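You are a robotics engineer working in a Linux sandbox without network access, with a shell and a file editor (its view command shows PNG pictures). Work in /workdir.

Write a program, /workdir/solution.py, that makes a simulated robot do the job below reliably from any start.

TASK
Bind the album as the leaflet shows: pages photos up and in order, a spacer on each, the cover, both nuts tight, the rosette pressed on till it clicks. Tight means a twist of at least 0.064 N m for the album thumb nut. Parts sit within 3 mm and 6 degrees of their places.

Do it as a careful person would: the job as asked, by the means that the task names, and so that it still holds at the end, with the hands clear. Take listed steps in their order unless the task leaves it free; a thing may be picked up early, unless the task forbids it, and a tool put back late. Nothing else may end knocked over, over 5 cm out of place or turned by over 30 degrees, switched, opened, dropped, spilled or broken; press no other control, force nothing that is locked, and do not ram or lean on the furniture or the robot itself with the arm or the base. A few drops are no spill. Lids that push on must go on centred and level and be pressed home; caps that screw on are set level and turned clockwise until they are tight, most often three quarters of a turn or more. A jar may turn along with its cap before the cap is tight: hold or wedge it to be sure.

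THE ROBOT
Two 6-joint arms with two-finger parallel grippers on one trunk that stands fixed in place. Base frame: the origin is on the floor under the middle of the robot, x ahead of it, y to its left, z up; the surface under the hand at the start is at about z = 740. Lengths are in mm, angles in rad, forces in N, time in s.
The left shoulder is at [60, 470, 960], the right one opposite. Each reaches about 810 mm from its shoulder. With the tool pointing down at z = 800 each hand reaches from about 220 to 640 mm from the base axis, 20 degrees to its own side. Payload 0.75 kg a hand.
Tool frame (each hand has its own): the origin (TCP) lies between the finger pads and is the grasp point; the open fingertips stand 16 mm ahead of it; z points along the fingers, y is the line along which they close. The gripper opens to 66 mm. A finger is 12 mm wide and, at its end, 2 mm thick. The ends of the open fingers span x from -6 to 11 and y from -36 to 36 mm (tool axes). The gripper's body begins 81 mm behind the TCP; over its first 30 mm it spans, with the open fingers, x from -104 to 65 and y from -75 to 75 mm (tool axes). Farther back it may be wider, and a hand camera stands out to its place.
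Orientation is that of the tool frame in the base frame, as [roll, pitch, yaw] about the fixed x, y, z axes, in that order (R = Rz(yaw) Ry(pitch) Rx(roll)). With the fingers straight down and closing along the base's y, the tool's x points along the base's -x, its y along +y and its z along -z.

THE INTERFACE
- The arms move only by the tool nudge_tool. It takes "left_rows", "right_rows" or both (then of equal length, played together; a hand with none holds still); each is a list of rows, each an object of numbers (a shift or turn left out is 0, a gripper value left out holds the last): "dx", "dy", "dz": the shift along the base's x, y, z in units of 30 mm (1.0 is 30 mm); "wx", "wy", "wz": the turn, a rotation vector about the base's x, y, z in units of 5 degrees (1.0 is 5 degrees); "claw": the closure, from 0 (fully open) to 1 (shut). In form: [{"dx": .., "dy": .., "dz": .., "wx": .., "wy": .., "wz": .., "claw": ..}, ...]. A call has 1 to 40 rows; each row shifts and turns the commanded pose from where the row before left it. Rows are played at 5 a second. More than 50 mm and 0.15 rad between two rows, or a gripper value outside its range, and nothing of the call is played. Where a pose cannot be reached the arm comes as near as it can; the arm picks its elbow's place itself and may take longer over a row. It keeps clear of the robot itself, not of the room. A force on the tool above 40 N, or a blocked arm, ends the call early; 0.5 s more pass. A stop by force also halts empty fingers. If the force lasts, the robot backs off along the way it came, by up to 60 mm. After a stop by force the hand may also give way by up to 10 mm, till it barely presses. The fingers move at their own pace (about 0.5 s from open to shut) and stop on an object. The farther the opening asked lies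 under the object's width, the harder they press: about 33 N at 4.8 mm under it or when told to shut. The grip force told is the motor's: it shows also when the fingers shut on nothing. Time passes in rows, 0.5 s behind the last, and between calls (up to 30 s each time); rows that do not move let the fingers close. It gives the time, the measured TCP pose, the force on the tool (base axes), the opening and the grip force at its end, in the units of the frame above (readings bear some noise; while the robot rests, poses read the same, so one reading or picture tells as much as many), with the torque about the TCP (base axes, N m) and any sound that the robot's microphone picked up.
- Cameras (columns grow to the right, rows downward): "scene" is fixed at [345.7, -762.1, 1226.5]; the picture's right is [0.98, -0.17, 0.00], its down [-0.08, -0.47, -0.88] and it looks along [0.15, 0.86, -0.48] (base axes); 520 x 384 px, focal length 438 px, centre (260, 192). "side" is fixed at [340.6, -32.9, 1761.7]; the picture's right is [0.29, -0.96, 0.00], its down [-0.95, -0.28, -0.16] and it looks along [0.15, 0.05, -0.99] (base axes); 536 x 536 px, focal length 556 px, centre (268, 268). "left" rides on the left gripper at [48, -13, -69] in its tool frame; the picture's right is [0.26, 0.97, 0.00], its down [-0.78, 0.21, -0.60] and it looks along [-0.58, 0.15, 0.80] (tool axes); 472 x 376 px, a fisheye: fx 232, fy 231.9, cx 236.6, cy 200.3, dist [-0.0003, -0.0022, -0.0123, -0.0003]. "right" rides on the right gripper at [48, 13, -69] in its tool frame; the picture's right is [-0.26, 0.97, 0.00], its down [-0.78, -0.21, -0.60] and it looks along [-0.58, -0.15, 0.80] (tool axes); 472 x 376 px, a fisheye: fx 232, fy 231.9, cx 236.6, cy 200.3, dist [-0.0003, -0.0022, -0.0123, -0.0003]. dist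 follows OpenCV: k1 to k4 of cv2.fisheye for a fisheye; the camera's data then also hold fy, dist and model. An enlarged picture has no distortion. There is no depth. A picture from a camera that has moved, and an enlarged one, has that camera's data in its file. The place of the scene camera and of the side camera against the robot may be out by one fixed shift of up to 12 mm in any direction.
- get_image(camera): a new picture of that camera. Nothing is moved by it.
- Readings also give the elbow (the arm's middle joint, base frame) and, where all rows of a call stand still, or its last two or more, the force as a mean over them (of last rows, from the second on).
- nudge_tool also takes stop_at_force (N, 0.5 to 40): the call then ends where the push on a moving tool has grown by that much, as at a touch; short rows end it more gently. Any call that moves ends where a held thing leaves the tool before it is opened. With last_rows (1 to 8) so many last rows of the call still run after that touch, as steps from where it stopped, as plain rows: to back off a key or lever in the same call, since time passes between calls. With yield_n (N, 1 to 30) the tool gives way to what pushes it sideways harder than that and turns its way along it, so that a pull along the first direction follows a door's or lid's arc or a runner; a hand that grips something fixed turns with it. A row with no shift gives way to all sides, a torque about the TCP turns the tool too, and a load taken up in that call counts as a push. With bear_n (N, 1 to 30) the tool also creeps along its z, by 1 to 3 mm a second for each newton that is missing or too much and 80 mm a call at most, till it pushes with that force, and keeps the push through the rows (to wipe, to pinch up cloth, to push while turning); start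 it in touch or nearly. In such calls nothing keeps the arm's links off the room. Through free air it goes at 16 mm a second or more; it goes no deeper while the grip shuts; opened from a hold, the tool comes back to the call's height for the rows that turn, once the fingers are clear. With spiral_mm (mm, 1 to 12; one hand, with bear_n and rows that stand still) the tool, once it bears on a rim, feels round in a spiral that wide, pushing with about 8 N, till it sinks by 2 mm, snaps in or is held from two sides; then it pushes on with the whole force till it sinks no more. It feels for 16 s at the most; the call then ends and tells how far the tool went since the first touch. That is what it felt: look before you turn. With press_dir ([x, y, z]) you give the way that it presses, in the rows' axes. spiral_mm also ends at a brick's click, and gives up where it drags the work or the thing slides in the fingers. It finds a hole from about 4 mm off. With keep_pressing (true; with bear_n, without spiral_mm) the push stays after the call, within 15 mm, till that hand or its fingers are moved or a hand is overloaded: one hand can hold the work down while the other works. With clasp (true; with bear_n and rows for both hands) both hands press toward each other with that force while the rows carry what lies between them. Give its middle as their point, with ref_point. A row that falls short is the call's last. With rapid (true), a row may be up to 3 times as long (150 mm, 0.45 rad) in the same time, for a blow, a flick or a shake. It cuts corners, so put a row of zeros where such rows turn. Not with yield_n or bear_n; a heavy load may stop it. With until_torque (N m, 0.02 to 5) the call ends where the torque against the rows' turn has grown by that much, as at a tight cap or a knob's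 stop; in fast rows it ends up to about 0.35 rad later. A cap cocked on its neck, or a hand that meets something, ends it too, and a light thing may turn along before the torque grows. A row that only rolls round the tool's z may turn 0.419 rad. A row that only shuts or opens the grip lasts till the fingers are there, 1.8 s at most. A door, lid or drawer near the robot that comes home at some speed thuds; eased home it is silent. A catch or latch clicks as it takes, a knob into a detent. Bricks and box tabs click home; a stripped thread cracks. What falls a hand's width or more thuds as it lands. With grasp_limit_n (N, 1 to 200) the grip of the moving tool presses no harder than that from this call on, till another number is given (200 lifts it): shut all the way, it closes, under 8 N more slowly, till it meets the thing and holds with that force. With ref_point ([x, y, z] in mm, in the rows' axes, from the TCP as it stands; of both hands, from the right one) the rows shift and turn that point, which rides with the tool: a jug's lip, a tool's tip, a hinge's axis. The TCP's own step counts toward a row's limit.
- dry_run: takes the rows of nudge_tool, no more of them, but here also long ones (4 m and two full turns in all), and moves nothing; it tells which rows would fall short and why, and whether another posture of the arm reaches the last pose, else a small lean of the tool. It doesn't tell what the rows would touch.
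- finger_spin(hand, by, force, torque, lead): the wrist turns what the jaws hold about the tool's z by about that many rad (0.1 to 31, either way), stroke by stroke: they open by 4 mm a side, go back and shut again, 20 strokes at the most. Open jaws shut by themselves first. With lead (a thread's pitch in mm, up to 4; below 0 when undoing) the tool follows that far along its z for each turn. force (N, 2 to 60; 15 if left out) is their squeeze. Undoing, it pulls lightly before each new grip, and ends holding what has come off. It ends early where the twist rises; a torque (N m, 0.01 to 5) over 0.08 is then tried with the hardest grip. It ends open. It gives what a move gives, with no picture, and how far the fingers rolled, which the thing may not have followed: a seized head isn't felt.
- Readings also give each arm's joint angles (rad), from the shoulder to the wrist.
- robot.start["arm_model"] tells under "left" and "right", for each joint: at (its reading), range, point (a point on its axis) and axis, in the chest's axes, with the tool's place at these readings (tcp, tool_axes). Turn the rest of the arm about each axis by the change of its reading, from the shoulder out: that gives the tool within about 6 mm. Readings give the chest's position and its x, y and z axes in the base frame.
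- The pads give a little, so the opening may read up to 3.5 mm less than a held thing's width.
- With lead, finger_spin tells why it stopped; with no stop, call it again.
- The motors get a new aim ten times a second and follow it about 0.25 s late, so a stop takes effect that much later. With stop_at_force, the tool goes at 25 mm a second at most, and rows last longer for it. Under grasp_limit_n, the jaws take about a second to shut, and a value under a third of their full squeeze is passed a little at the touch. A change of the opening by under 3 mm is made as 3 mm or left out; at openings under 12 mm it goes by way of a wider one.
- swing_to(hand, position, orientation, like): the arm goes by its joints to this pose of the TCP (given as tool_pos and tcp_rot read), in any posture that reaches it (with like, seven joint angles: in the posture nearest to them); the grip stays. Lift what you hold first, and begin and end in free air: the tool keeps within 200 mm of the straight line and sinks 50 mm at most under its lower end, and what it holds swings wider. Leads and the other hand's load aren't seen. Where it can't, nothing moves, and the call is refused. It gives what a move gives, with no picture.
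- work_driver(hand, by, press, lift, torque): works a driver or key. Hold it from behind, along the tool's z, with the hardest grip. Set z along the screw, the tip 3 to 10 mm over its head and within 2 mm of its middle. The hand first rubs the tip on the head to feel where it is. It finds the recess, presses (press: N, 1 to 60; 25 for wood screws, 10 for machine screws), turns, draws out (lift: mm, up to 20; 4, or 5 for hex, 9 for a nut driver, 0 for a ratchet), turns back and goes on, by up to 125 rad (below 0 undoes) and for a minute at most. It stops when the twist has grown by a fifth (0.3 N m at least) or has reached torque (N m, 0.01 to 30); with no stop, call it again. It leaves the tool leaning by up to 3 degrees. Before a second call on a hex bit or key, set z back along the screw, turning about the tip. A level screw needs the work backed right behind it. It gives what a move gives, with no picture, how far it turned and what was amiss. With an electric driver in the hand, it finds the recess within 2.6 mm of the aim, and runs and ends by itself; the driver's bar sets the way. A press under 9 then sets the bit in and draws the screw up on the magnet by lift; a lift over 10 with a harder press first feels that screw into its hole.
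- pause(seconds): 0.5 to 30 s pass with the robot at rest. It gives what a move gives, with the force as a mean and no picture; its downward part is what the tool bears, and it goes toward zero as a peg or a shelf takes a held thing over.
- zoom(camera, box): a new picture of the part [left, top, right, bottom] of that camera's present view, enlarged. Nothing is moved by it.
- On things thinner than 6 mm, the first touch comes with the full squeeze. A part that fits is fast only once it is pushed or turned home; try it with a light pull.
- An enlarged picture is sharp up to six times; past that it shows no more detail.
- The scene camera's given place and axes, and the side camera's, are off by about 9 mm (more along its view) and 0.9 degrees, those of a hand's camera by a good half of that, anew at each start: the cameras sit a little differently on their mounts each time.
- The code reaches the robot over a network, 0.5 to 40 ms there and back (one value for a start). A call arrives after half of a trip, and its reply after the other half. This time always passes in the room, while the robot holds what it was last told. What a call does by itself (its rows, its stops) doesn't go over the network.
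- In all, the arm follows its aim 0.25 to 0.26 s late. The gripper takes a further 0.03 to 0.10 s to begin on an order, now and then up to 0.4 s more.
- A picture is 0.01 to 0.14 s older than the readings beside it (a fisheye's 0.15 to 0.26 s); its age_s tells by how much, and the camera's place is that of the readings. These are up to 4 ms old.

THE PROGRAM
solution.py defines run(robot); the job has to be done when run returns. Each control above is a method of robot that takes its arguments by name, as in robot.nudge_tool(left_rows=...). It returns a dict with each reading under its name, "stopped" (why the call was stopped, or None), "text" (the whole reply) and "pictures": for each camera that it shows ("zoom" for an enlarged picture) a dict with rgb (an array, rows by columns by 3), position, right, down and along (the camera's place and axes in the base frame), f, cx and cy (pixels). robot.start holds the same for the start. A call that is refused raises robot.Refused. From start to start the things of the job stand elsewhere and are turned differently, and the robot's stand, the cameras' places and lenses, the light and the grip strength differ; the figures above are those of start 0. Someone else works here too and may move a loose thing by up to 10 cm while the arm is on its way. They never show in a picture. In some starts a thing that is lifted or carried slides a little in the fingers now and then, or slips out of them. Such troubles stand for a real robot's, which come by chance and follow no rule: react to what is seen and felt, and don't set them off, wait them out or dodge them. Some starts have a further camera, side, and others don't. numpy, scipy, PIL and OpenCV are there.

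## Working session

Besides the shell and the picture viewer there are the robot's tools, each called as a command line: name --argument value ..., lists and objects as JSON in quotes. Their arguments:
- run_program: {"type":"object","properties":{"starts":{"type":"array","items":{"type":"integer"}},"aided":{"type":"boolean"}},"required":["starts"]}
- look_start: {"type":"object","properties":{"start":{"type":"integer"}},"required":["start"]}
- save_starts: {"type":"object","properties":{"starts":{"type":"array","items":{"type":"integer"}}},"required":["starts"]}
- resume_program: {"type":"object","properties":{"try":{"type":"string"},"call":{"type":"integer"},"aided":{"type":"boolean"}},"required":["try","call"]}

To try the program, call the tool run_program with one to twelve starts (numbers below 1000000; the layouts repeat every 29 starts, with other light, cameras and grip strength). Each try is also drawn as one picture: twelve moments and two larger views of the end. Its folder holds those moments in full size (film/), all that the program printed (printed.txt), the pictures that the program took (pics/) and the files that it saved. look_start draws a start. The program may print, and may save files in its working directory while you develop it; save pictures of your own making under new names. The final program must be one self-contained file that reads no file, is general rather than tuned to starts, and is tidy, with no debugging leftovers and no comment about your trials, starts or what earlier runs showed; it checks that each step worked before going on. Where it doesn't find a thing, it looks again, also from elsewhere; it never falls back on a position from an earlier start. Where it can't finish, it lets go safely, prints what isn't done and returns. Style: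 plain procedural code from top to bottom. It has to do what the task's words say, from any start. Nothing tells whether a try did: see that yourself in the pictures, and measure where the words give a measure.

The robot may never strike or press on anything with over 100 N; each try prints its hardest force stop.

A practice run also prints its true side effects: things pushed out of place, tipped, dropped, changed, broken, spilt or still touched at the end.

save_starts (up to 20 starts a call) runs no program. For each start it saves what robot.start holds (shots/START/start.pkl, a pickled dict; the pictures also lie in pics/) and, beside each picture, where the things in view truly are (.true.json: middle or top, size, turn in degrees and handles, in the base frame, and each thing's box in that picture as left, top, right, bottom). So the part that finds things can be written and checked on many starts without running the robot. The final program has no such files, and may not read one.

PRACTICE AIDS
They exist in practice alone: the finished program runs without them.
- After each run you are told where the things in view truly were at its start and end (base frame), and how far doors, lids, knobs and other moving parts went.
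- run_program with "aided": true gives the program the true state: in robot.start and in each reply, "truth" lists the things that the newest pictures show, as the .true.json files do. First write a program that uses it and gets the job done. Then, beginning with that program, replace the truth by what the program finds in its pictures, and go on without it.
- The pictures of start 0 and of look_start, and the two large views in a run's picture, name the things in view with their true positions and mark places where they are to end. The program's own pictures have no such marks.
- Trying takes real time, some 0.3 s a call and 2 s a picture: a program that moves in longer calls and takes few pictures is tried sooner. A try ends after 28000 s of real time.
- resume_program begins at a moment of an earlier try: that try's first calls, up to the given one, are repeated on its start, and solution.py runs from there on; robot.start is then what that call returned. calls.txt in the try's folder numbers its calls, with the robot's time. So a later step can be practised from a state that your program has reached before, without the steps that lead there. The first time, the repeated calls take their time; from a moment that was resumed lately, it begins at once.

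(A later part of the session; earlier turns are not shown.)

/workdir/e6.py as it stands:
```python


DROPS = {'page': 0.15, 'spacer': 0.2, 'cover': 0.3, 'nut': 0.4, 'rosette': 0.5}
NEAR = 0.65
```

```bash
cd /workdir && wc -l a_core.py b_see.py c_plan.py d_work.py dbg.py e6.py build.sh && cat build.sh && cat a_core.py
```

```text
  604 a_core.py
  224 b_see.py
  266 c_plan.py
  750 d_work.py
  106 dbg.py
    4 e6.py
    2 build.sh
 1956 total
#!/bin/bash
cat "$@" dbg.py > solution.py; python3 -m py_compile solution.py
import functools
import itertools
from types import SimpleNamespace

import cv2
import numpy as np
from scipy import ndimage, optimize, stats
from scipy.spatial.transform import Rotation

BOARD_HALF = np.array([160.0, 380.0])
BOARD_HEIGHT = 746.0
TABLE = -6.0
ASKEW = -2.0
GRID = 25.4
BROWN = np.array([115.0, 83.0, 56.0])
UP = np.array([0.0, 0.0, 1.0])
TURNING = [0, 1, 3, 4, 5, 6]
SAG = np.array([0, 23, 10, 0, 0, 0]) / 1000
BAND = np.array([2.5, 15, 8, 3, 3, 3]) / 1000
RUN_UP = np.array([5, 20, 18, 12, 12, 12]) / 1000
STIFFNESS = np.array([43, 265, 227, 10, 70, 10])
SAFE = 64.0
PIXEL = 2.0
HANDOVER = 6.0
POST_X, POST_Y, POST_TOP = 40.0, 20.0, 38.0
LEDGE = 30.0
STUD_Y = -8.5
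PITCH = 0.8
TIGHT = 0.064
LEANS = (0, 10, 18, 25, 31, 36, 39, 42, 44)
PAGE_ORDER = ("red", "cream", "green", "pink", "blue")

world = SimpleNamespace(robot=None, arms={}, things=[], fixtures=[], album=None, stack=3.0,
                        snapped=False, view=None, in_hand=None)


class Trouble(Exception):
    """Something that the program cannot put right."""


# ---------------------------------------------------------------- geometry

def rot(vector):
    return cv2.Rodrigues(np.array(vector, float))[0]


def frame(axes, place):
    pose = np.eye(4)
    pose[:3, :3], pose[:3, 3] = axes, place
    return pose


def flat(x, y, z, yaw=0.0):
    return frame(rot([0, 0, yaw]), [x, y, z])


def inv(pose):
    return frame(pose[:3, :3].T, -pose[:3, :3].T @ pose[:3, 3])


def apply(pose, points):
    return np.asarray(points, float) @ pose[:3, :3].T + pose[:3, 3]


def gap(start, end):
    """Shift and rotation vector that lead from one pose to another."""
    return np.r_[end[:3, 3] - start[:3, 3], Rotation.from_matrix(end[:3, :3] @ start[:3, :3].T).as_rotvec()]


def shifted(pose, step):
    return frame(rot(step[3:]) @ pose[:3, :3], pose[:3, 3] + step[:3])


def raised(pose, height):
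    return frame(pose[:3, :3], pose[:3, 3] + height * UP)


def heading(pose):
    return np.arctan2(pose[1, 0], pose[0, 0])


def wrap(angle):
    return (angle + np.pi) % (2 * np.pi) - np.pi


def leaning(place, yaw, lean):
    """Tool pose with the fingers pointing down and, by lean degrees, toward yaw; the camera is on top."""
    return frame(rot([0, 0, yaw]) @ rot([0, -np.radians(lean), 0]) @ np.diag([1.0, -1.0, -1.0]), place)


def angle_about(axis, u, v):
    return np.arctan2(np.linalg.det([axis, u, v]), u @ v - (axis @ u) * (axis @ v))


# -------------------------------------------------------------- kinematics

def forward(arm, q):
    pose = np.eye(4)
    for axis, point, turn in zip(arm.axes, arm.points, q - arm.at):
        axes = rot(axis * turn)
        pose = pose @ frame(axes, point - axes @ point)
    return pose @ arm.home


def inverse(arm, pose):
    """Joint angles for a pose as the motors read it, elbow up; the arm stretches toward what is too far."""
    axes, (shoulder, elbow, wrist) = arm.axes, arm.points[[1, 2, 4]]
    motion = pose @ inv(arm.home)
    goal, upper, fore = apply(motion, wrist) - shoulder, shoulder - elbow, wrist - elbow
    bend = angle_about(axes[2], fore, upper)
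    cosine = (upper @ upper + fore @ fore - goal @ goal) / 2 / np.linalg.norm(upper) / np.linalg.norm(fore)
    d = np.zeros(6)
    d[2] = bend - np.sign(bend) * np.arccos(np.clip(cosine, -1, 1))
    d[0] = angle_about(axes[0], wrist - shoulder, goal)
    d[1] = angle_about(axes[1], rot(axes[2] * d[2]) @ fore - upper, goal @ rot(axes[0] * d[0]))
    rest = (rot(axes[0] * d[0]) @ rot(axes[1] * d[1]) @ rot(axes[2] * d[2])).T @ motion[:3, :3]
    bend = angle_about(axes[4], axes[5], axes[3])
    d[4] = bend - np.sign(bend) * np.arccos(np.clip(axes[3] @ rest @ axes[5], -1, 1))
    d[3] = angle_about(axes[3], rot(axes[4] * d[4]) @ axes[5], rest @ axes[5])
    d[5] = angle_about(axes[5], axes[4], (rot(axes[3] * d[3]) @ rot(axes[4] * d[4])).T @ rest @ axes[4])
    return wrap(arm.at + d)


def tip_pose(arm, q=None, calib=None):
    """True pose of the point between the fingertips, in the board's frame."""
    q, calib = arm.q if q is None else q, arm.calib if calib is None else calib
    return frame(rot(calib[3:6]), calib[:3]) @ forward(arm, q + calib[6:12]) @ flat(*calib[12:])


def joints_for(arm, tip):
    calib = arm.calib
    return inverse(arm, inv(frame(rot(calib[3:6]), calib[:3])) @ tip @ flat(*-calib[12:])) - calib[6:12]


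def read_pose(reply, name):
    return frame(Rotation.from_euler('xyz', reply[name + '_tcp_rot']).as_matrix(), reply[name + '_tool_pos'])


def note(reply):
    """Takes both arms' state from a reply; joint and tool readings are merged."""
    for name, arm in world.arms.items():
        q = np.array(reply[name + '_joint angles'])[TURNING]
        pose, weight = forward(arm, q), np.repeat([1 / 0.2, 1 / 0.0007], 3)
        slope = np.array([gap(pose, forward(arm, q + 1e-3 * e)) * weight / 1e-3 for e in np.eye(6)])
        arm.q = q + np.linalg.solve(slope @ slope.T + np.eye(6) / 0.0007 ** 2,
                                    slope @ (gap(pose, read_pose(reply, name)) * weight))
        arm.opening = reply[name + '_opening']
    world.snapped |= any(line.startswith('heard') and ('snap' in line or 'click' in line)
                         for line in reply.get('text', '').splitlines())
    return reply


def make_arm(start, name):
    model = start['arm_model'][name]
    chest = frame(np.array(start['chest axes']).T, start['chest position'])
    axes = np.array(model['axis'])[TURNING] @ chest[:3, :3].T
    tool = Rotation.from_matrix(np.array(model['tool_axes']).T).as_matrix()
    return SimpleNamespace(
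        name=name, side=1 if name == 'left' else -1, axes=axes / np.linalg.norm(axes, axis=1)[:, None],
        points=apply(chest, np.array(model['point'])[TURNING]), at=np.array(model['at'])[TURNING],
        limits=np.array(model['range'])[TURNING], home=chest @ frame(tool, model['tcp']),
        calib=np.r_[0, 0, -BOARD_HEIGHT, np.zeros(9), 1, 0, 14.5],
        spread=np.diag(np.r_[60, 60, 5, 0.004, 0.004, 0.1, 0.001, [0.03] * 5, 2, 1, 2] ** 2),
        felt=[(np.full(6, 9), np.full(6, way), SAG - way * BAND) for way in (1, -1)],
        q=None, aim=None, sure=False, parked=False, held=None, taken=None, hold=None, opening=None, mount=None, seen_at=None, gain=np.ones(3))


# ------------------------------------------------------------------ motion

def play(arm, aims, openings, **options):
    """Sends the motors through a list of joint aims, one a row. A stop leaves their aim unknown."""
    rows, pose = [], forward(arm, arm.aim)
    for aim, opening in zip(aims, openings):
        aim = np.clip(aim, arm.limits[:, 0] + 0.01, arm.limits[:, 1] - 0.01)
        step, pose = gap(pose, forward(arm, aim)), forward(arm, aim)
        count = int(max(np.linalg.norm(step[:3]) / 48, np.linalg.norm(step[3:]) / 0.145)) + 1
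        values = (np.r_[step[:3] / 30, np.degrees(step[3:]) / 5] / count).tolist()
        values += [] if opening is None else [float(1 - opening / 66)]
        rows += [dict(zip(('dx', 'dy', 'dz', 'wx', 'wy', 'wz', 'claw'), values))] * count
    for first in range(0, len(rows), 40):
        reply = note(world.robot.nudge_tool(**{arm.name + '_rows': rows[first:first + 40]}, yield_n=30, **options))
        arm.aim, arm.sure = aim, arm.sure and not reply['stopped']
        if reply['stopped']:
            arm.aim = arm.q - hang(arm, arm.q)[0]
            break
    return reply


def hang(arm, q):
    """How far each joint sags from its aim, and its dead band, as felt in postures like this one."""
    postures, ways, lags = np.array(arm.felt).transpose(1, 0, 2)
    weight = abs(ways) * (0.03 + np.exp(-((postures - q)[:, :3] ** 2).sum(1, keepdims=True) / 0.1))
    ahead, back = ((weight * lags * side).sum(0) / (weight * side).sum(0) for side in (ways > 0, ways < 0))
    return (ahead + back) / 2, np.maximum(back - ahead, 0) / 2


def spaced(arm, path, pace, turn=0.09):
    """Postures along a path of postures, about pace mm apart, with a gentle start and end."""
    poses = [forward(arm, q) for q in path]
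    steps = [gap(a, b) for a, b in zip(poses, poses[1:])]
    length = [max(np.linalg.norm(s[:3]) / pace, np.linalg.norm(s[3:]) / turn, abs(d).max() / turn / 2, 1e-6)
              for s, d in zip(steps, np.diff(path, axis=0))]
    marks = np.r_[0, np.cumsum(length)]
    share = np.linspace(0, 1, int(marks[-1] * 1.5) + 3)[1:]
    share = share * share * (3 - 2 * share)
    return list(np.array([np.interp(share * marks[-1], marks, joint) for joint in np.transpose(path)]).T)


def aims_for(arm, postures):
    """Motor aims that make up for sag and friction along postures, and the way each joint last went."""
    aims, way, last = [], np.zeros(6), arm.q
    for q in postures:
        moved = abs(q - last) > 0.0015
        way, last = np.where(moved, np.sign(q - last), way), np.where(moved, q, last)
        sag, band = hang(arm, q)
        aims.append(q - sag + way * band)
    return aims, way


def follow(arm, postures, free=True, opening=None, after=0, **options):
    """Goes through postures and ends with the joints at ease. In free air it learns how they hang."""
    aims, way = aims_for(arm, postures)
    start, end = arm.q, postures[-1]
    openings = [None] * after + [opening] * (len(aims) + 3 - after)
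    reply = play(arm, aims + [aims[-1]] * 2 + [end - hang(arm, end)[0]], openings, **options)
    if free and arm.sure:
        moved = np.ptp([start] + postures, axis=0) > 0.004
        arm.felt.append((arm.q, way * moved * (aims[-1] < arm.limits[:, 1] - 0.01), arm.q - aims[-1]))
    return reply


def swing(arm, q):
    """Goes to a posture through free air; this also makes the motors' aim known."""
    pose = forward(arm, q)
    try:
        reply = note(world.robot.swing_to(
            hand=arm.name, position=pose[:3, 3].tolist(), like=np.insert(q, 2, 0).tolist(),
            orientation=Rotation.from_matrix(pose[:3, :3]).as_euler('xyz').tolist()))
    except world.robot.Refused as e:
        print('  REFUSED', e)
        return
    arm.aim, arm.sure = q, not reply['stopped']


def line(arm, start, goal):
    """Postures along a short straight move. The elbow's friction costs most, so the others stand in for it."""
    here, path, others = tip_pose(arm, start), [start], np.delete(np.eye(6), 2, 0)
    weight = np.repeat([10, 200], 3)
    for share in np.linspace(0, 1, 5)[1:]:
        q, target = path[-1], shifted(here, gap(here, goal) * share)
        for _ in range(2):
            pose = tip_pose(arm, q)
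            slope = np.array([gap(pose, tip_pose(arm, q + 1e-3 * e)) * weight / 1e-3 for e in others])
            q = q + np.linalg.solve(slope @ slope.T + 400 * np.eye(5), slope @ (gap(pose, target) * weight)) @ others
        path.append(q)
    if np.linalg.norm(gap(tip_pose(arm, q), goal)[3:]) > 0.025:
        return [start] + [joints_for(arm, shifted(here, gap(here, goal) * share)) for share in (0.25, 0.5, 0.75, 1)]
    return path


def glide(arm, goal, pace=5, **options):
    """A short straight move of the fingertips."""
    return follow(arm, spaced(arm, line(arm, arm.q, goal), pace), **options)


def wriggling(arm, path, pace=0.35):
    """Postures that creep along a path while the tool sways by a millimetre, so that holes find their posts."""
    postures = np.array(spaced(arm, path, pace))
    phase = 2 * np.pi * np.arange(len(postures))[::-1]
    return list(postures + np.outer(np.sin(phase / 9), [0.0022, 0, 0, 0, 0, 0])
                + np.outer(np.sin(phase / 6), [0, 0, 0, 0, 0.007, 0]))


def wriggle(arm, goal, pace=0.35):
    follow(arm, wriggling(arm, line(arm, arm.q, goal), pace), free=False)


def come_down(arm, goal, bias=0, depth=0, sway=False):
    """Comes down on a pose with all joints on the move, which repeats best, and goes depth mm on.

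    Returns the bias on the joints that would have met the pose."""
    onward = line(arm, joints_for(arm, goal), raised(goal, -max(depth, 8)))
    start = onward[0] - np.where(onward[-1] - onward[0] < -0.002, -RUN_UP, RUN_UP)
    postures = spaced(arm, [arm.q, start + bias], 8)
    if sway:
        postures += spaced(arm, np.array([start] + onward[:2]) + bias, 4) + wriggling(arm, np.array(onward[1:]) + bias)
    else:
        postures += spaced(arm, np.array([start] + onward[:5 if depth else 1]) + bias, 4)
    follow(arm, postures, free=False)
    return bias + onward[0] - arm.q


def crossing(arm, start, end, heights):
    """Postures that lead by the joints from one to another, with the fingertips at these heights."""
    path = np.linspace(start, end, len(heights))
    for q, height in zip(path, heights):
        for _ in range(2):
            z = tip_pose(arm, q)[2, 3]
            q[1] += 0.01 * (height - z) / (tip_pose(arm, q + [0, 0.01, 0, 0, 0, 0])[2, 3] - z)
    return list(path)


def travel(arm, goal, height=SAFE, opening=None):
    """Rises to a safe height, crosses over and comes down on a pose. A load is carried low, in case it falls."""
    if not arm.sure:
        here = tip_pose(arm)
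        follow(arm, spaced(arm, line(arm, arm.q, raised(here, max(height + 30 - here[2, 3], 0))), 12))
        swing(arm, arm.q)
    here, end = tip_pose(arm), joints_for(arm, goal)
    if arm.held is None:
        heights, pace = np.linspace(max(height, here[2, 3]), max(height, goal[2, 3] + 8), 12), 36
    else:
        heights, pace = carrying_heights(arm, crossing(arm, arm.q, end, np.full(12, 40))), 26
        heights[0], heights[-1] = max(heights[0], here[2, 3]), max(heights[-1], goal[2, 3] + 8)
    lift = line(arm, arm.q, raised(here, heights[0] - here[2, 3]))
    drop = line(arm, end, raised(goal, heights[-1] - goal[2, 3]))[::-1]
    rise = spaced(arm, lift, 12) if heights[0] > here[2, 3] + 3 else []
    follow(arm, rise + spaced(arm, crossing(arm, lift[-1], drop[0], heights), pace, 0.12) + spaced(arm, drop, 12),
           opening=opening, after=len(rise))
    if arm.sure:
        swing(arm, arm.aim)


def grip(arm, opening, limit=200):
    claw = float(np.clip(1 - opening / 66, 0, 1))
    return note(world.robot.nudge_tool(**{arm.name + '_rows': [{'claw': claw}, {}]}, grasp_limit_n=limit))


def feel_friction(arm):
    """Feels each joint's dead band by coming to one posture from both sides."""
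    middle = arm.q
    for way in (1, -1, 1, -1):
        far = middle - way * np.array([12, 45, -30, 15, 15, 15]) / 1000
        follow(arm, spaced(arm, [arm.q, far], 25) + spaced(arm, [far, middle], 10))


# ----------------------------------------------------------------- cameras

def given_pose(picture):
    axes = np.array([picture['right'], picture['down'], picture['along']]).T
    return frame(Rotation.from_matrix(axes).as_matrix(), picture['position'])


def project(picture, points):
    """Pixels of points given in the camera's frame."""
    off_axis = np.hypot(points[..., 0], points[..., 1]) + 1e-9
    angle = np.arctan2(off_axis, points[..., 2])
    if 'dist' in picture:
        radius = angle * np.polyval(np.r_[picture['dist'][::-1], 1], angle ** 2)
    else:
        radius = np.tan(angle)
    scale = np.where(angle < 1.06, radius, 50) / off_axis
    return np.stack([picture['f'] * scale * points[..., 0] + picture['cx'] - 0.5,
                     picture.get('fy', picture['f']) * scale * points[..., 1] + picture['cy'] - 0.5], -1)


def rays(picture, pixels):
    """Directions, in the camera's frame, of fisheye pixels."""
    plane = (pixels + 0.5 - [picture['cx'], picture['cy']]) / [picture['f'], picture['fy']]
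    radius = np.linalg.norm(plane, axis=-1, keepdims=True) + 1e-9
    angle = radius
    for _ in range(4):
        angle = radius / np.polyval(np.r_[picture['dist'][::-1], 1], angle ** 2)
    return np.concatenate([plane / radius * np.sin(angle), np.cos(angle)], -1)


def sample(image, picture, pose, points):
    """Image values at points of a thing whose pose in the camera's frame is given; NaN out of view."""
    pixels = project(picture, apply(pose, points)).astype(np.float32).reshape(len(points), -1, 2)
    values = cv2.remap(image, pixels[..., 0], pixels[..., 1], cv2.INTER_CUBIC,
                       borderMode=cv2.BORDER_CONSTANT, borderValue=[np.nan] * 4)
    return values.reshape(points.shape[:-1] + image.shape[2:])


def profiles(image, picture, pose, points, along, across, offsets, width):
    """Image values on short lines across an edge, each averaged along the edge."""
    spots = (points[:, None, None] + across[:, None, None] * offsets[:, None, None]
             + along[:, None, None] * np.linspace(-width, width, 7)[:, None])
    return sample(image, picture, pose, spots).mean(2)


def peaks(scores, offsets):
    """Place and height of each row's highest peak; no height where it lies at the row's end."""
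    scores = np.nan_to_num(scores)
    index, rows = np.clip(scores.argmax(1), 1, len(offsets) - 2), np.arange(len(scores))
    a, b, c = scores[rows, index - 1], scores[rows, index], scores[rows, index + 1]
    shift = np.clip(0.5 * (a - c) / np.minimum(a - 2 * b + c, -1e-9), -1, 1)
    return offsets[index] + shift * (offsets[1] - offsets[0]), b * (b >= a) * (b >= c)


def fit_lines(picture, pose_of, prior, spread, guess, points, along, found, noise):
    """Adjusts parameters till a model's edges pass through the points found on them.

    Returns the parameters, their covariance and each point's miss in pixels."""
    pixels = project(picture, apply(pose_of(guess), found))
    weight, steps = np.linalg.inv(spread), np.sqrt(np.diag(spread)) * 1e-3
    for _ in range(5):
        pose = pose_of(guess)
        model = project(picture, apply(pose, points))
        normal = (project(picture, apply(pose, points + 0.3 * along)) - model)[:, ::-1] * [1, -1]
        normal /= np.linalg.norm(normal, axis=1, keepdims=True) + 1e-9
        miss = ((pixels - model) * normal).sum(1)
        slope = np.array([((project(picture, apply(pose_of(guess + step), points)) - model) * normal).sum(1)
                          for step in np.diag(steps)]) / steps[:, None]
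        scale = max(noise, 1.5 * np.median(abs(miss)))
        trust = slope / (scale * (1 + (miss / scale) ** 2)) ** 2
        information = trust @ slope.T + weight
        guess = guess + np.linalg.solve(information, trust @ miss + weight @ (prior - guess))
    return guess, np.linalg.inv(information), miss


def segments(*lines):
    """Points, about so many mm apart, and directions along (start, end, spacing) lines."""
    points, along = [], []
    for start, end, spacing in lines:
        run = np.subtract(end, start, dtype=float)
        count = max(1, round(np.linalg.norm(run) / spacing))
        points += [start + run * (k + 0.5) / count for k in range(count)]
        along += [run / np.linalg.norm(run)] * count
    return np.array(points), np.array(along)


# ------------------------------------------------------------- calibration

def calibrate_mount(arm):
    """Finds where the hand's camera sits, from the open fingers' outline against the bare table."""
    picture = world.robot.zoom(camera=arm.name, box=[120, 80, 360, 272])['pictures']['zoom']
    nominal = inv(forward(arm, arm.q) @ flat(*arm.calib[12:])) @ given_pose(picture)
    lines = []
    for side in (1, -1):
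        a, b, c, d, e = (np.array([[11.0, 12.3, -27.4], [4.9, 1.45, 0], [4.9, 0.15, 0], [-4.9, 0.05, 0],
                                   [-14.2, 2.55, -27.4]]) + [0, arm.opening / 2, 0]) * [1, side, 1]
        lines += [(*pair[::side], 1.5) for pair in ((a, b), (c, d), (d, e))]
    points, along = segments(*lines)
    grey = picture['rgb'].astype(np.float32).mean(2)
    grey /= np.percentile(grey, 75)
    across = np.cross(points - nominal[:3, 3], along)
    across /= np.linalg.norm(across, axis=1, keepdims=True)
    shifts = np.mgrid[-16:17:2, -16:17:2, -16:17:2].reshape(3, -1).T
    outside, inside = (sample(np.minimum(grey, 0.6), picture, inv(nominal), points + across * d - shifts[:, None])
                       for d in (1.2, -1.2))
    shift = np.r_[shifts[np.nan_to_num(outside - inside).sum(1).argmax()], 0, 0, 0]
    spread = np.diag(np.repeat([6.0, 0.008], 3) ** 2)
    for reach in (3, 1.5, 1):
        offsets = np.linspace(-reach, reach, 31)
        values = profiles(grey, picture, inv(shifted(nominal, shift)), points, along, across, offsets, 0.4)
        offset, height = peaks(np.gradient(values, axis=1), offsets)
        ok = height > 0.02
        if ok.sum() < 30:
            return False
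        shift, _, miss = fit_lines(picture, lambda s: inv(shifted(nominal, s)), np.zeros(6), spread, shift,
                                   points[ok], along[ok], (points + across * offset[:, None])[ok], 0.5)
    arm.mount = shifted(nominal, shift)
    print('mount', arm.name, shift.round(3), (abs(miss) < 1).sum(), len(points), np.median(abs(miss)))
    return (abs(miss) < 1).sum() > 0.7 * len(points)


def board_in_camera(arm, calib=None):
    return inv(tip_pose(arm, calib=calib) @ arm.mount)


def find_board(arm):
    """From high up, fits the board's outline; the board's frame is then the frame of all poses."""
    picture = world.robot.get_image(camera=arm.name)['pictures'][arm.name]
    rgb = cv2.GaussianBlur(picture['rgb'].astype(np.float32), (0, 0), 0.8) + 1
    bright = rgb.min(2)
    rgb /= np.median(rgb[(bright > np.percentile(bright, 75)) & (bright < np.percentile(bright, 92))], axis=0)
    red, green, blue = rgb.transpose(2, 0, 1)
    brown = (red > 1.12 * green) & (red < 1.7 * green) & (green > 1.1 * blue) & (green < 1.8 * blue) & (red > 0.2)
    labels, count = ndimage.label(ndimage.binary_opening(brown, iterations=2))
    if not count:
        return False
    board = labels == np.bincount(labels[brown & (labels > 0)]).argmax()
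    arm.gain = (BROWN / np.median(picture['rgb'][board], axis=0)).astype(np.float32)
    rim = ndimage.binary_dilation(board) & ~ndimage.binary_fill_holes(board)
    hull = cv2.fillConvexPoly(np.zeros(rim.shape, np.uint8), cv2.convexHull(cv2.findNonZero(board.astype(np.uint8))), 1)
    rim &= ndimage.maximum_filter(blue * (hull == 0), 7) > 0.5
    if rim.sum() < 200:
        return False
    directions = rays(picture, np.argwhere(rim)[:, ::-1])

    def on_board(calib):
        camera = inv(board_in_camera(arm, calib))
        ways = directions @ camera[:3, :3].T
        return camera[:2, 3] - ways[:, :2] * camera[2, 3] / np.minimum(ways[:, 2:], -0.1)

    start, sigma = arm.calib.copy(), np.sqrt(np.diag(arm.spread))
    corners = cv2.boxPoints(cv2.minAreaRect(on_board(start).astype(np.float32)))
    short = min(corners[1] - corners[0], corners[2] - corners[1], key=np.linalg.norm)
    base = inv(flat(*corners.mean(0), 0, np.arctan(short[1] / short[0]))) @ frame(rot(start[3:6]), start[:3])
    start[:6] = gap(np.eye(4), base)
    fit = optimize.least_squares(
        lambda d: np.r_[(abs(on_board(start + d * sigma)) - BOARD_HALF).max(1) / 3, d], np.zeros(15), loss='soft_l1')
    arm.calib = start + fit.x * sigma
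    print('board', arm.name, rim.sum(), np.median(abs(fit.fun)), arm.calib.round(3))
    if not locate(arm, picture).locked:
        return False
    print('rim', np.percentile(abs((abs(on_board(arm.calib)) - BOARD_HALF).max(1)), [50, 75, 90]))
    return np.percentile(abs((abs(on_board(arm.calib)) - BOARD_HALF).max(1)), 88) < 10


def grid_lines():
    lines = [([i * GRID, (j + 0.1) * GRID, 0], [i * GRID, (j + 0.9) * GRID, 0], 10)
             for i in range(-6, 7) for j in range(-14, 14)]
    lines += [([(i + 0.1) * GRID, j * GRID, 0], [(i + 0.9) * GRID, j * GRID, 0], 10)
              for i in range(-6, 6) for j in range(-14, 15)]
    return segments(*lines)


GRID_POINTS, GRID_ALONG = grid_lines()


def finger_points(opening, depths):
    """Corners of the two fingers' cross-sections at these depths behind their tips."""
    d = np.array(depths, float)[:, None]
    corners = np.stack([[4.9, 4.9, -4.9, -4.9] + d * [0.22, 0.22, -0.34, -0.34],
                        [0, 1.5, 1.5, 0] + d * [0.05, 0.4, 0.4, 0.08] + opening / 2, -d * [1, 1, 1, 1]], -1)
    return [corners.reshape(-1, 3) * [1, side, 1] for side in (1, -1)]


def without_fingers(arm, picture, rgb):
    """The picture with NaN where the fingers hide the view."""
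    hidden = np.zeros(rgb.shape[:2], np.uint8)
    for finger in finger_points(arm.opening, np.arange(0, 81, 10)):
        pixels = project(picture, apply(inv(arm.mount), finger)).round().astype(np.int32)
        for first in range(0, len(pixels) - 4, 4):
            cv2.fillConvexPoly(hidden, cv2.convexHull(pixels[first:first + 8]), 1)
    return np.where(ndimage.binary_dilation(hidden, iterations=2)[..., None], np.nan, rgb).astype(np.float32)


def outline_shift(picture, pose, bare, white):
    """How far from its expected place the board shows, by where its bare top meets the white table."""
    corners = np.array([[1, 1, 0], [-1, 1, 0], [-1, -1, 0], [1, -1, 0], [1, 1, 0]]) * np.r_[BOARD_HALF, 0]
    points, along = segments(*[(a, b, 12) for a, b in zip(corners, corners[1:])])
    shifts, out = np.mgrid[-32:33:2, -32:33:2, 0:1].reshape(3, -1).T, 4 * np.cross(along, UP)
    inside, outside = (sample(image.astype(np.float32), picture, pose, points + step + shifts[:, None])
                       for image, step in ((bare, -out), (white, out)))
    return shifts[(np.nansum(inside * outside, 1) - 0.1 * np.linalg.norm(shifts, axis=1)).argmax()]


def locate(arm, picture):
    """Corrects the arm's calibration by the grid on the board; gives the picture with its true pose."""
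    rgb = picture['rgb'].astype(np.float32)
    soft = cv2.GaussianBlur(rgb, (0, 0), 0.8) + 1
    pose = board_in_camera(arm)
    ratio = np.log(soft * arm.gain / BROWN)
    level = ratio.mean(2)
    bare = (abs(ratio - level[..., None]).max(2) < 0.13) & (level > -0.8) & (level < 0.4)
    ridges = np.clip(cv2.GaussianBlur(level, (0, 0), 0.3) - cv2.GaussianBlur(level, (0, 0), 2.2), -0.1, 0.1)
    ridges = (ridges * ndimage.binary_erosion(bare, iterations=2)).astype(np.float32)
    moved = 0 if arm.seen_at is None else np.linalg.norm(arm.q - arm.seen_at)
    spread = arm.spread + np.diag(np.r_[0.2, 0.2, 0.1, 0, 0, 0.0005, [0.0005 + 0.004 * moved] * 6, 0, 0, 0] ** 2)
    calib, locked = arm.calib.copy(), False
    if tip_pose(arm)[2, 3] > 80:
        calib[:3] -= outline_shift(picture, pose, bare, ratio[..., 2] > 0.8)
    across, pose = np.cross(UP, GRID_ALONG), board_in_camera(arm, calib)
    pixels = project(picture, apply(pose, GRID_POINTS))
    sharp = np.linalg.norm(project(picture, apply(pose, GRID_POINTS + across)) - pixels, axis=1) > 0.45
    shown = sharp & (pixels > 3).all(1) & (pixels < np.array(rgb.shape[1::-1]) - 4).all(1)
    points, along, across = GRID_POINTS[shown], GRID_ALONG[shown], across[shown]
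    for reach in (12, 6, 3, 1.5) if len(points) > 30 else ():
        offsets = np.linspace(-reach, reach, int(reach * 6) + 5)
        offset, height = peaks(profiles(ridges, picture, board_in_camera(arm, calib), points, along, across,
                                        offsets, 3), offsets)
        ok, locked = height > 0.006, False
        ways, shifts = along[ok, :2] > 0.5, (across * offset[:, None])[ok]
        if ways.sum(0).min() < 12:
            break
        common = np.array([np.median(shifts[ways[:, 1], 0]), np.median(shifts[ways[:, 0], 1]), 0])
        calib[:3] -= common
        calib, after, miss = fit_lines(picture, lambda c: board_in_camera(arm, c), arm.calib, spread, calib,
                                       points[ok], along[ok], points[ok] + shifts - common, 0.4)
        good = abs(miss) < 0.4
        locked = (ways[good].sum(0) > np.maximum(0.55 * ways.sum(0), 12)).all()
    if locked:
        if np.linalg.norm(gap(tip_pose(arm), tip_pose(arm, calib=calib))[:3]) > 4: print('  locate', arm.name, good.sum(), good.mean().round(2), np.median(abs(miss)).round(2), (gap(tip_pose(arm), tip_pose(arm, calib=calib)) * [1, 1, 1, 1000, 1000, 1000]).round(1))
        arm.calib, arm.spread, arm.seen_at = calib, after, arm.q
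    else:
        print('  NOLOCK', arm.name)
    return SimpleNamespace(picture=picture, rgb=without_fingers(arm, picture, rgb * arm.gain),
                           board=board_in_camera(arm), tip=tip_pose(arm), locked=locked)


def look(arm):
    return locate(arm, world.robot.get_image(camera=arm.name)['pictures'][arm.name])


def set_up(arm):
    """Turns the hand camera-side up and calibrates it on the fingers and on the board."""
    for x, y in ((270, 190), (230, 280), (250, 110)):
        swing(arm, joints_for(arm, leaning([x, arm.side * y, 110], 0, 30)))
        grip(arm, 66)
        if calibrate_mount(arm):
            break
    else:
        raise Trouble('the fingers of the %s hand could not be made out' % arm.name)
    base = arm.calib
    for x, y in ((420, 100), (380, 180), (470, 40)):
        arm.calib = base
        swing(arm, joints_for(arm, leaning([x, arm.side * y, 190], 0, 33)))
        note(world.robot.pause(seconds=0.5))
        if find_board(arm):
            return feel_friction(arm)
    raise Trouble('the board could not be found')
```

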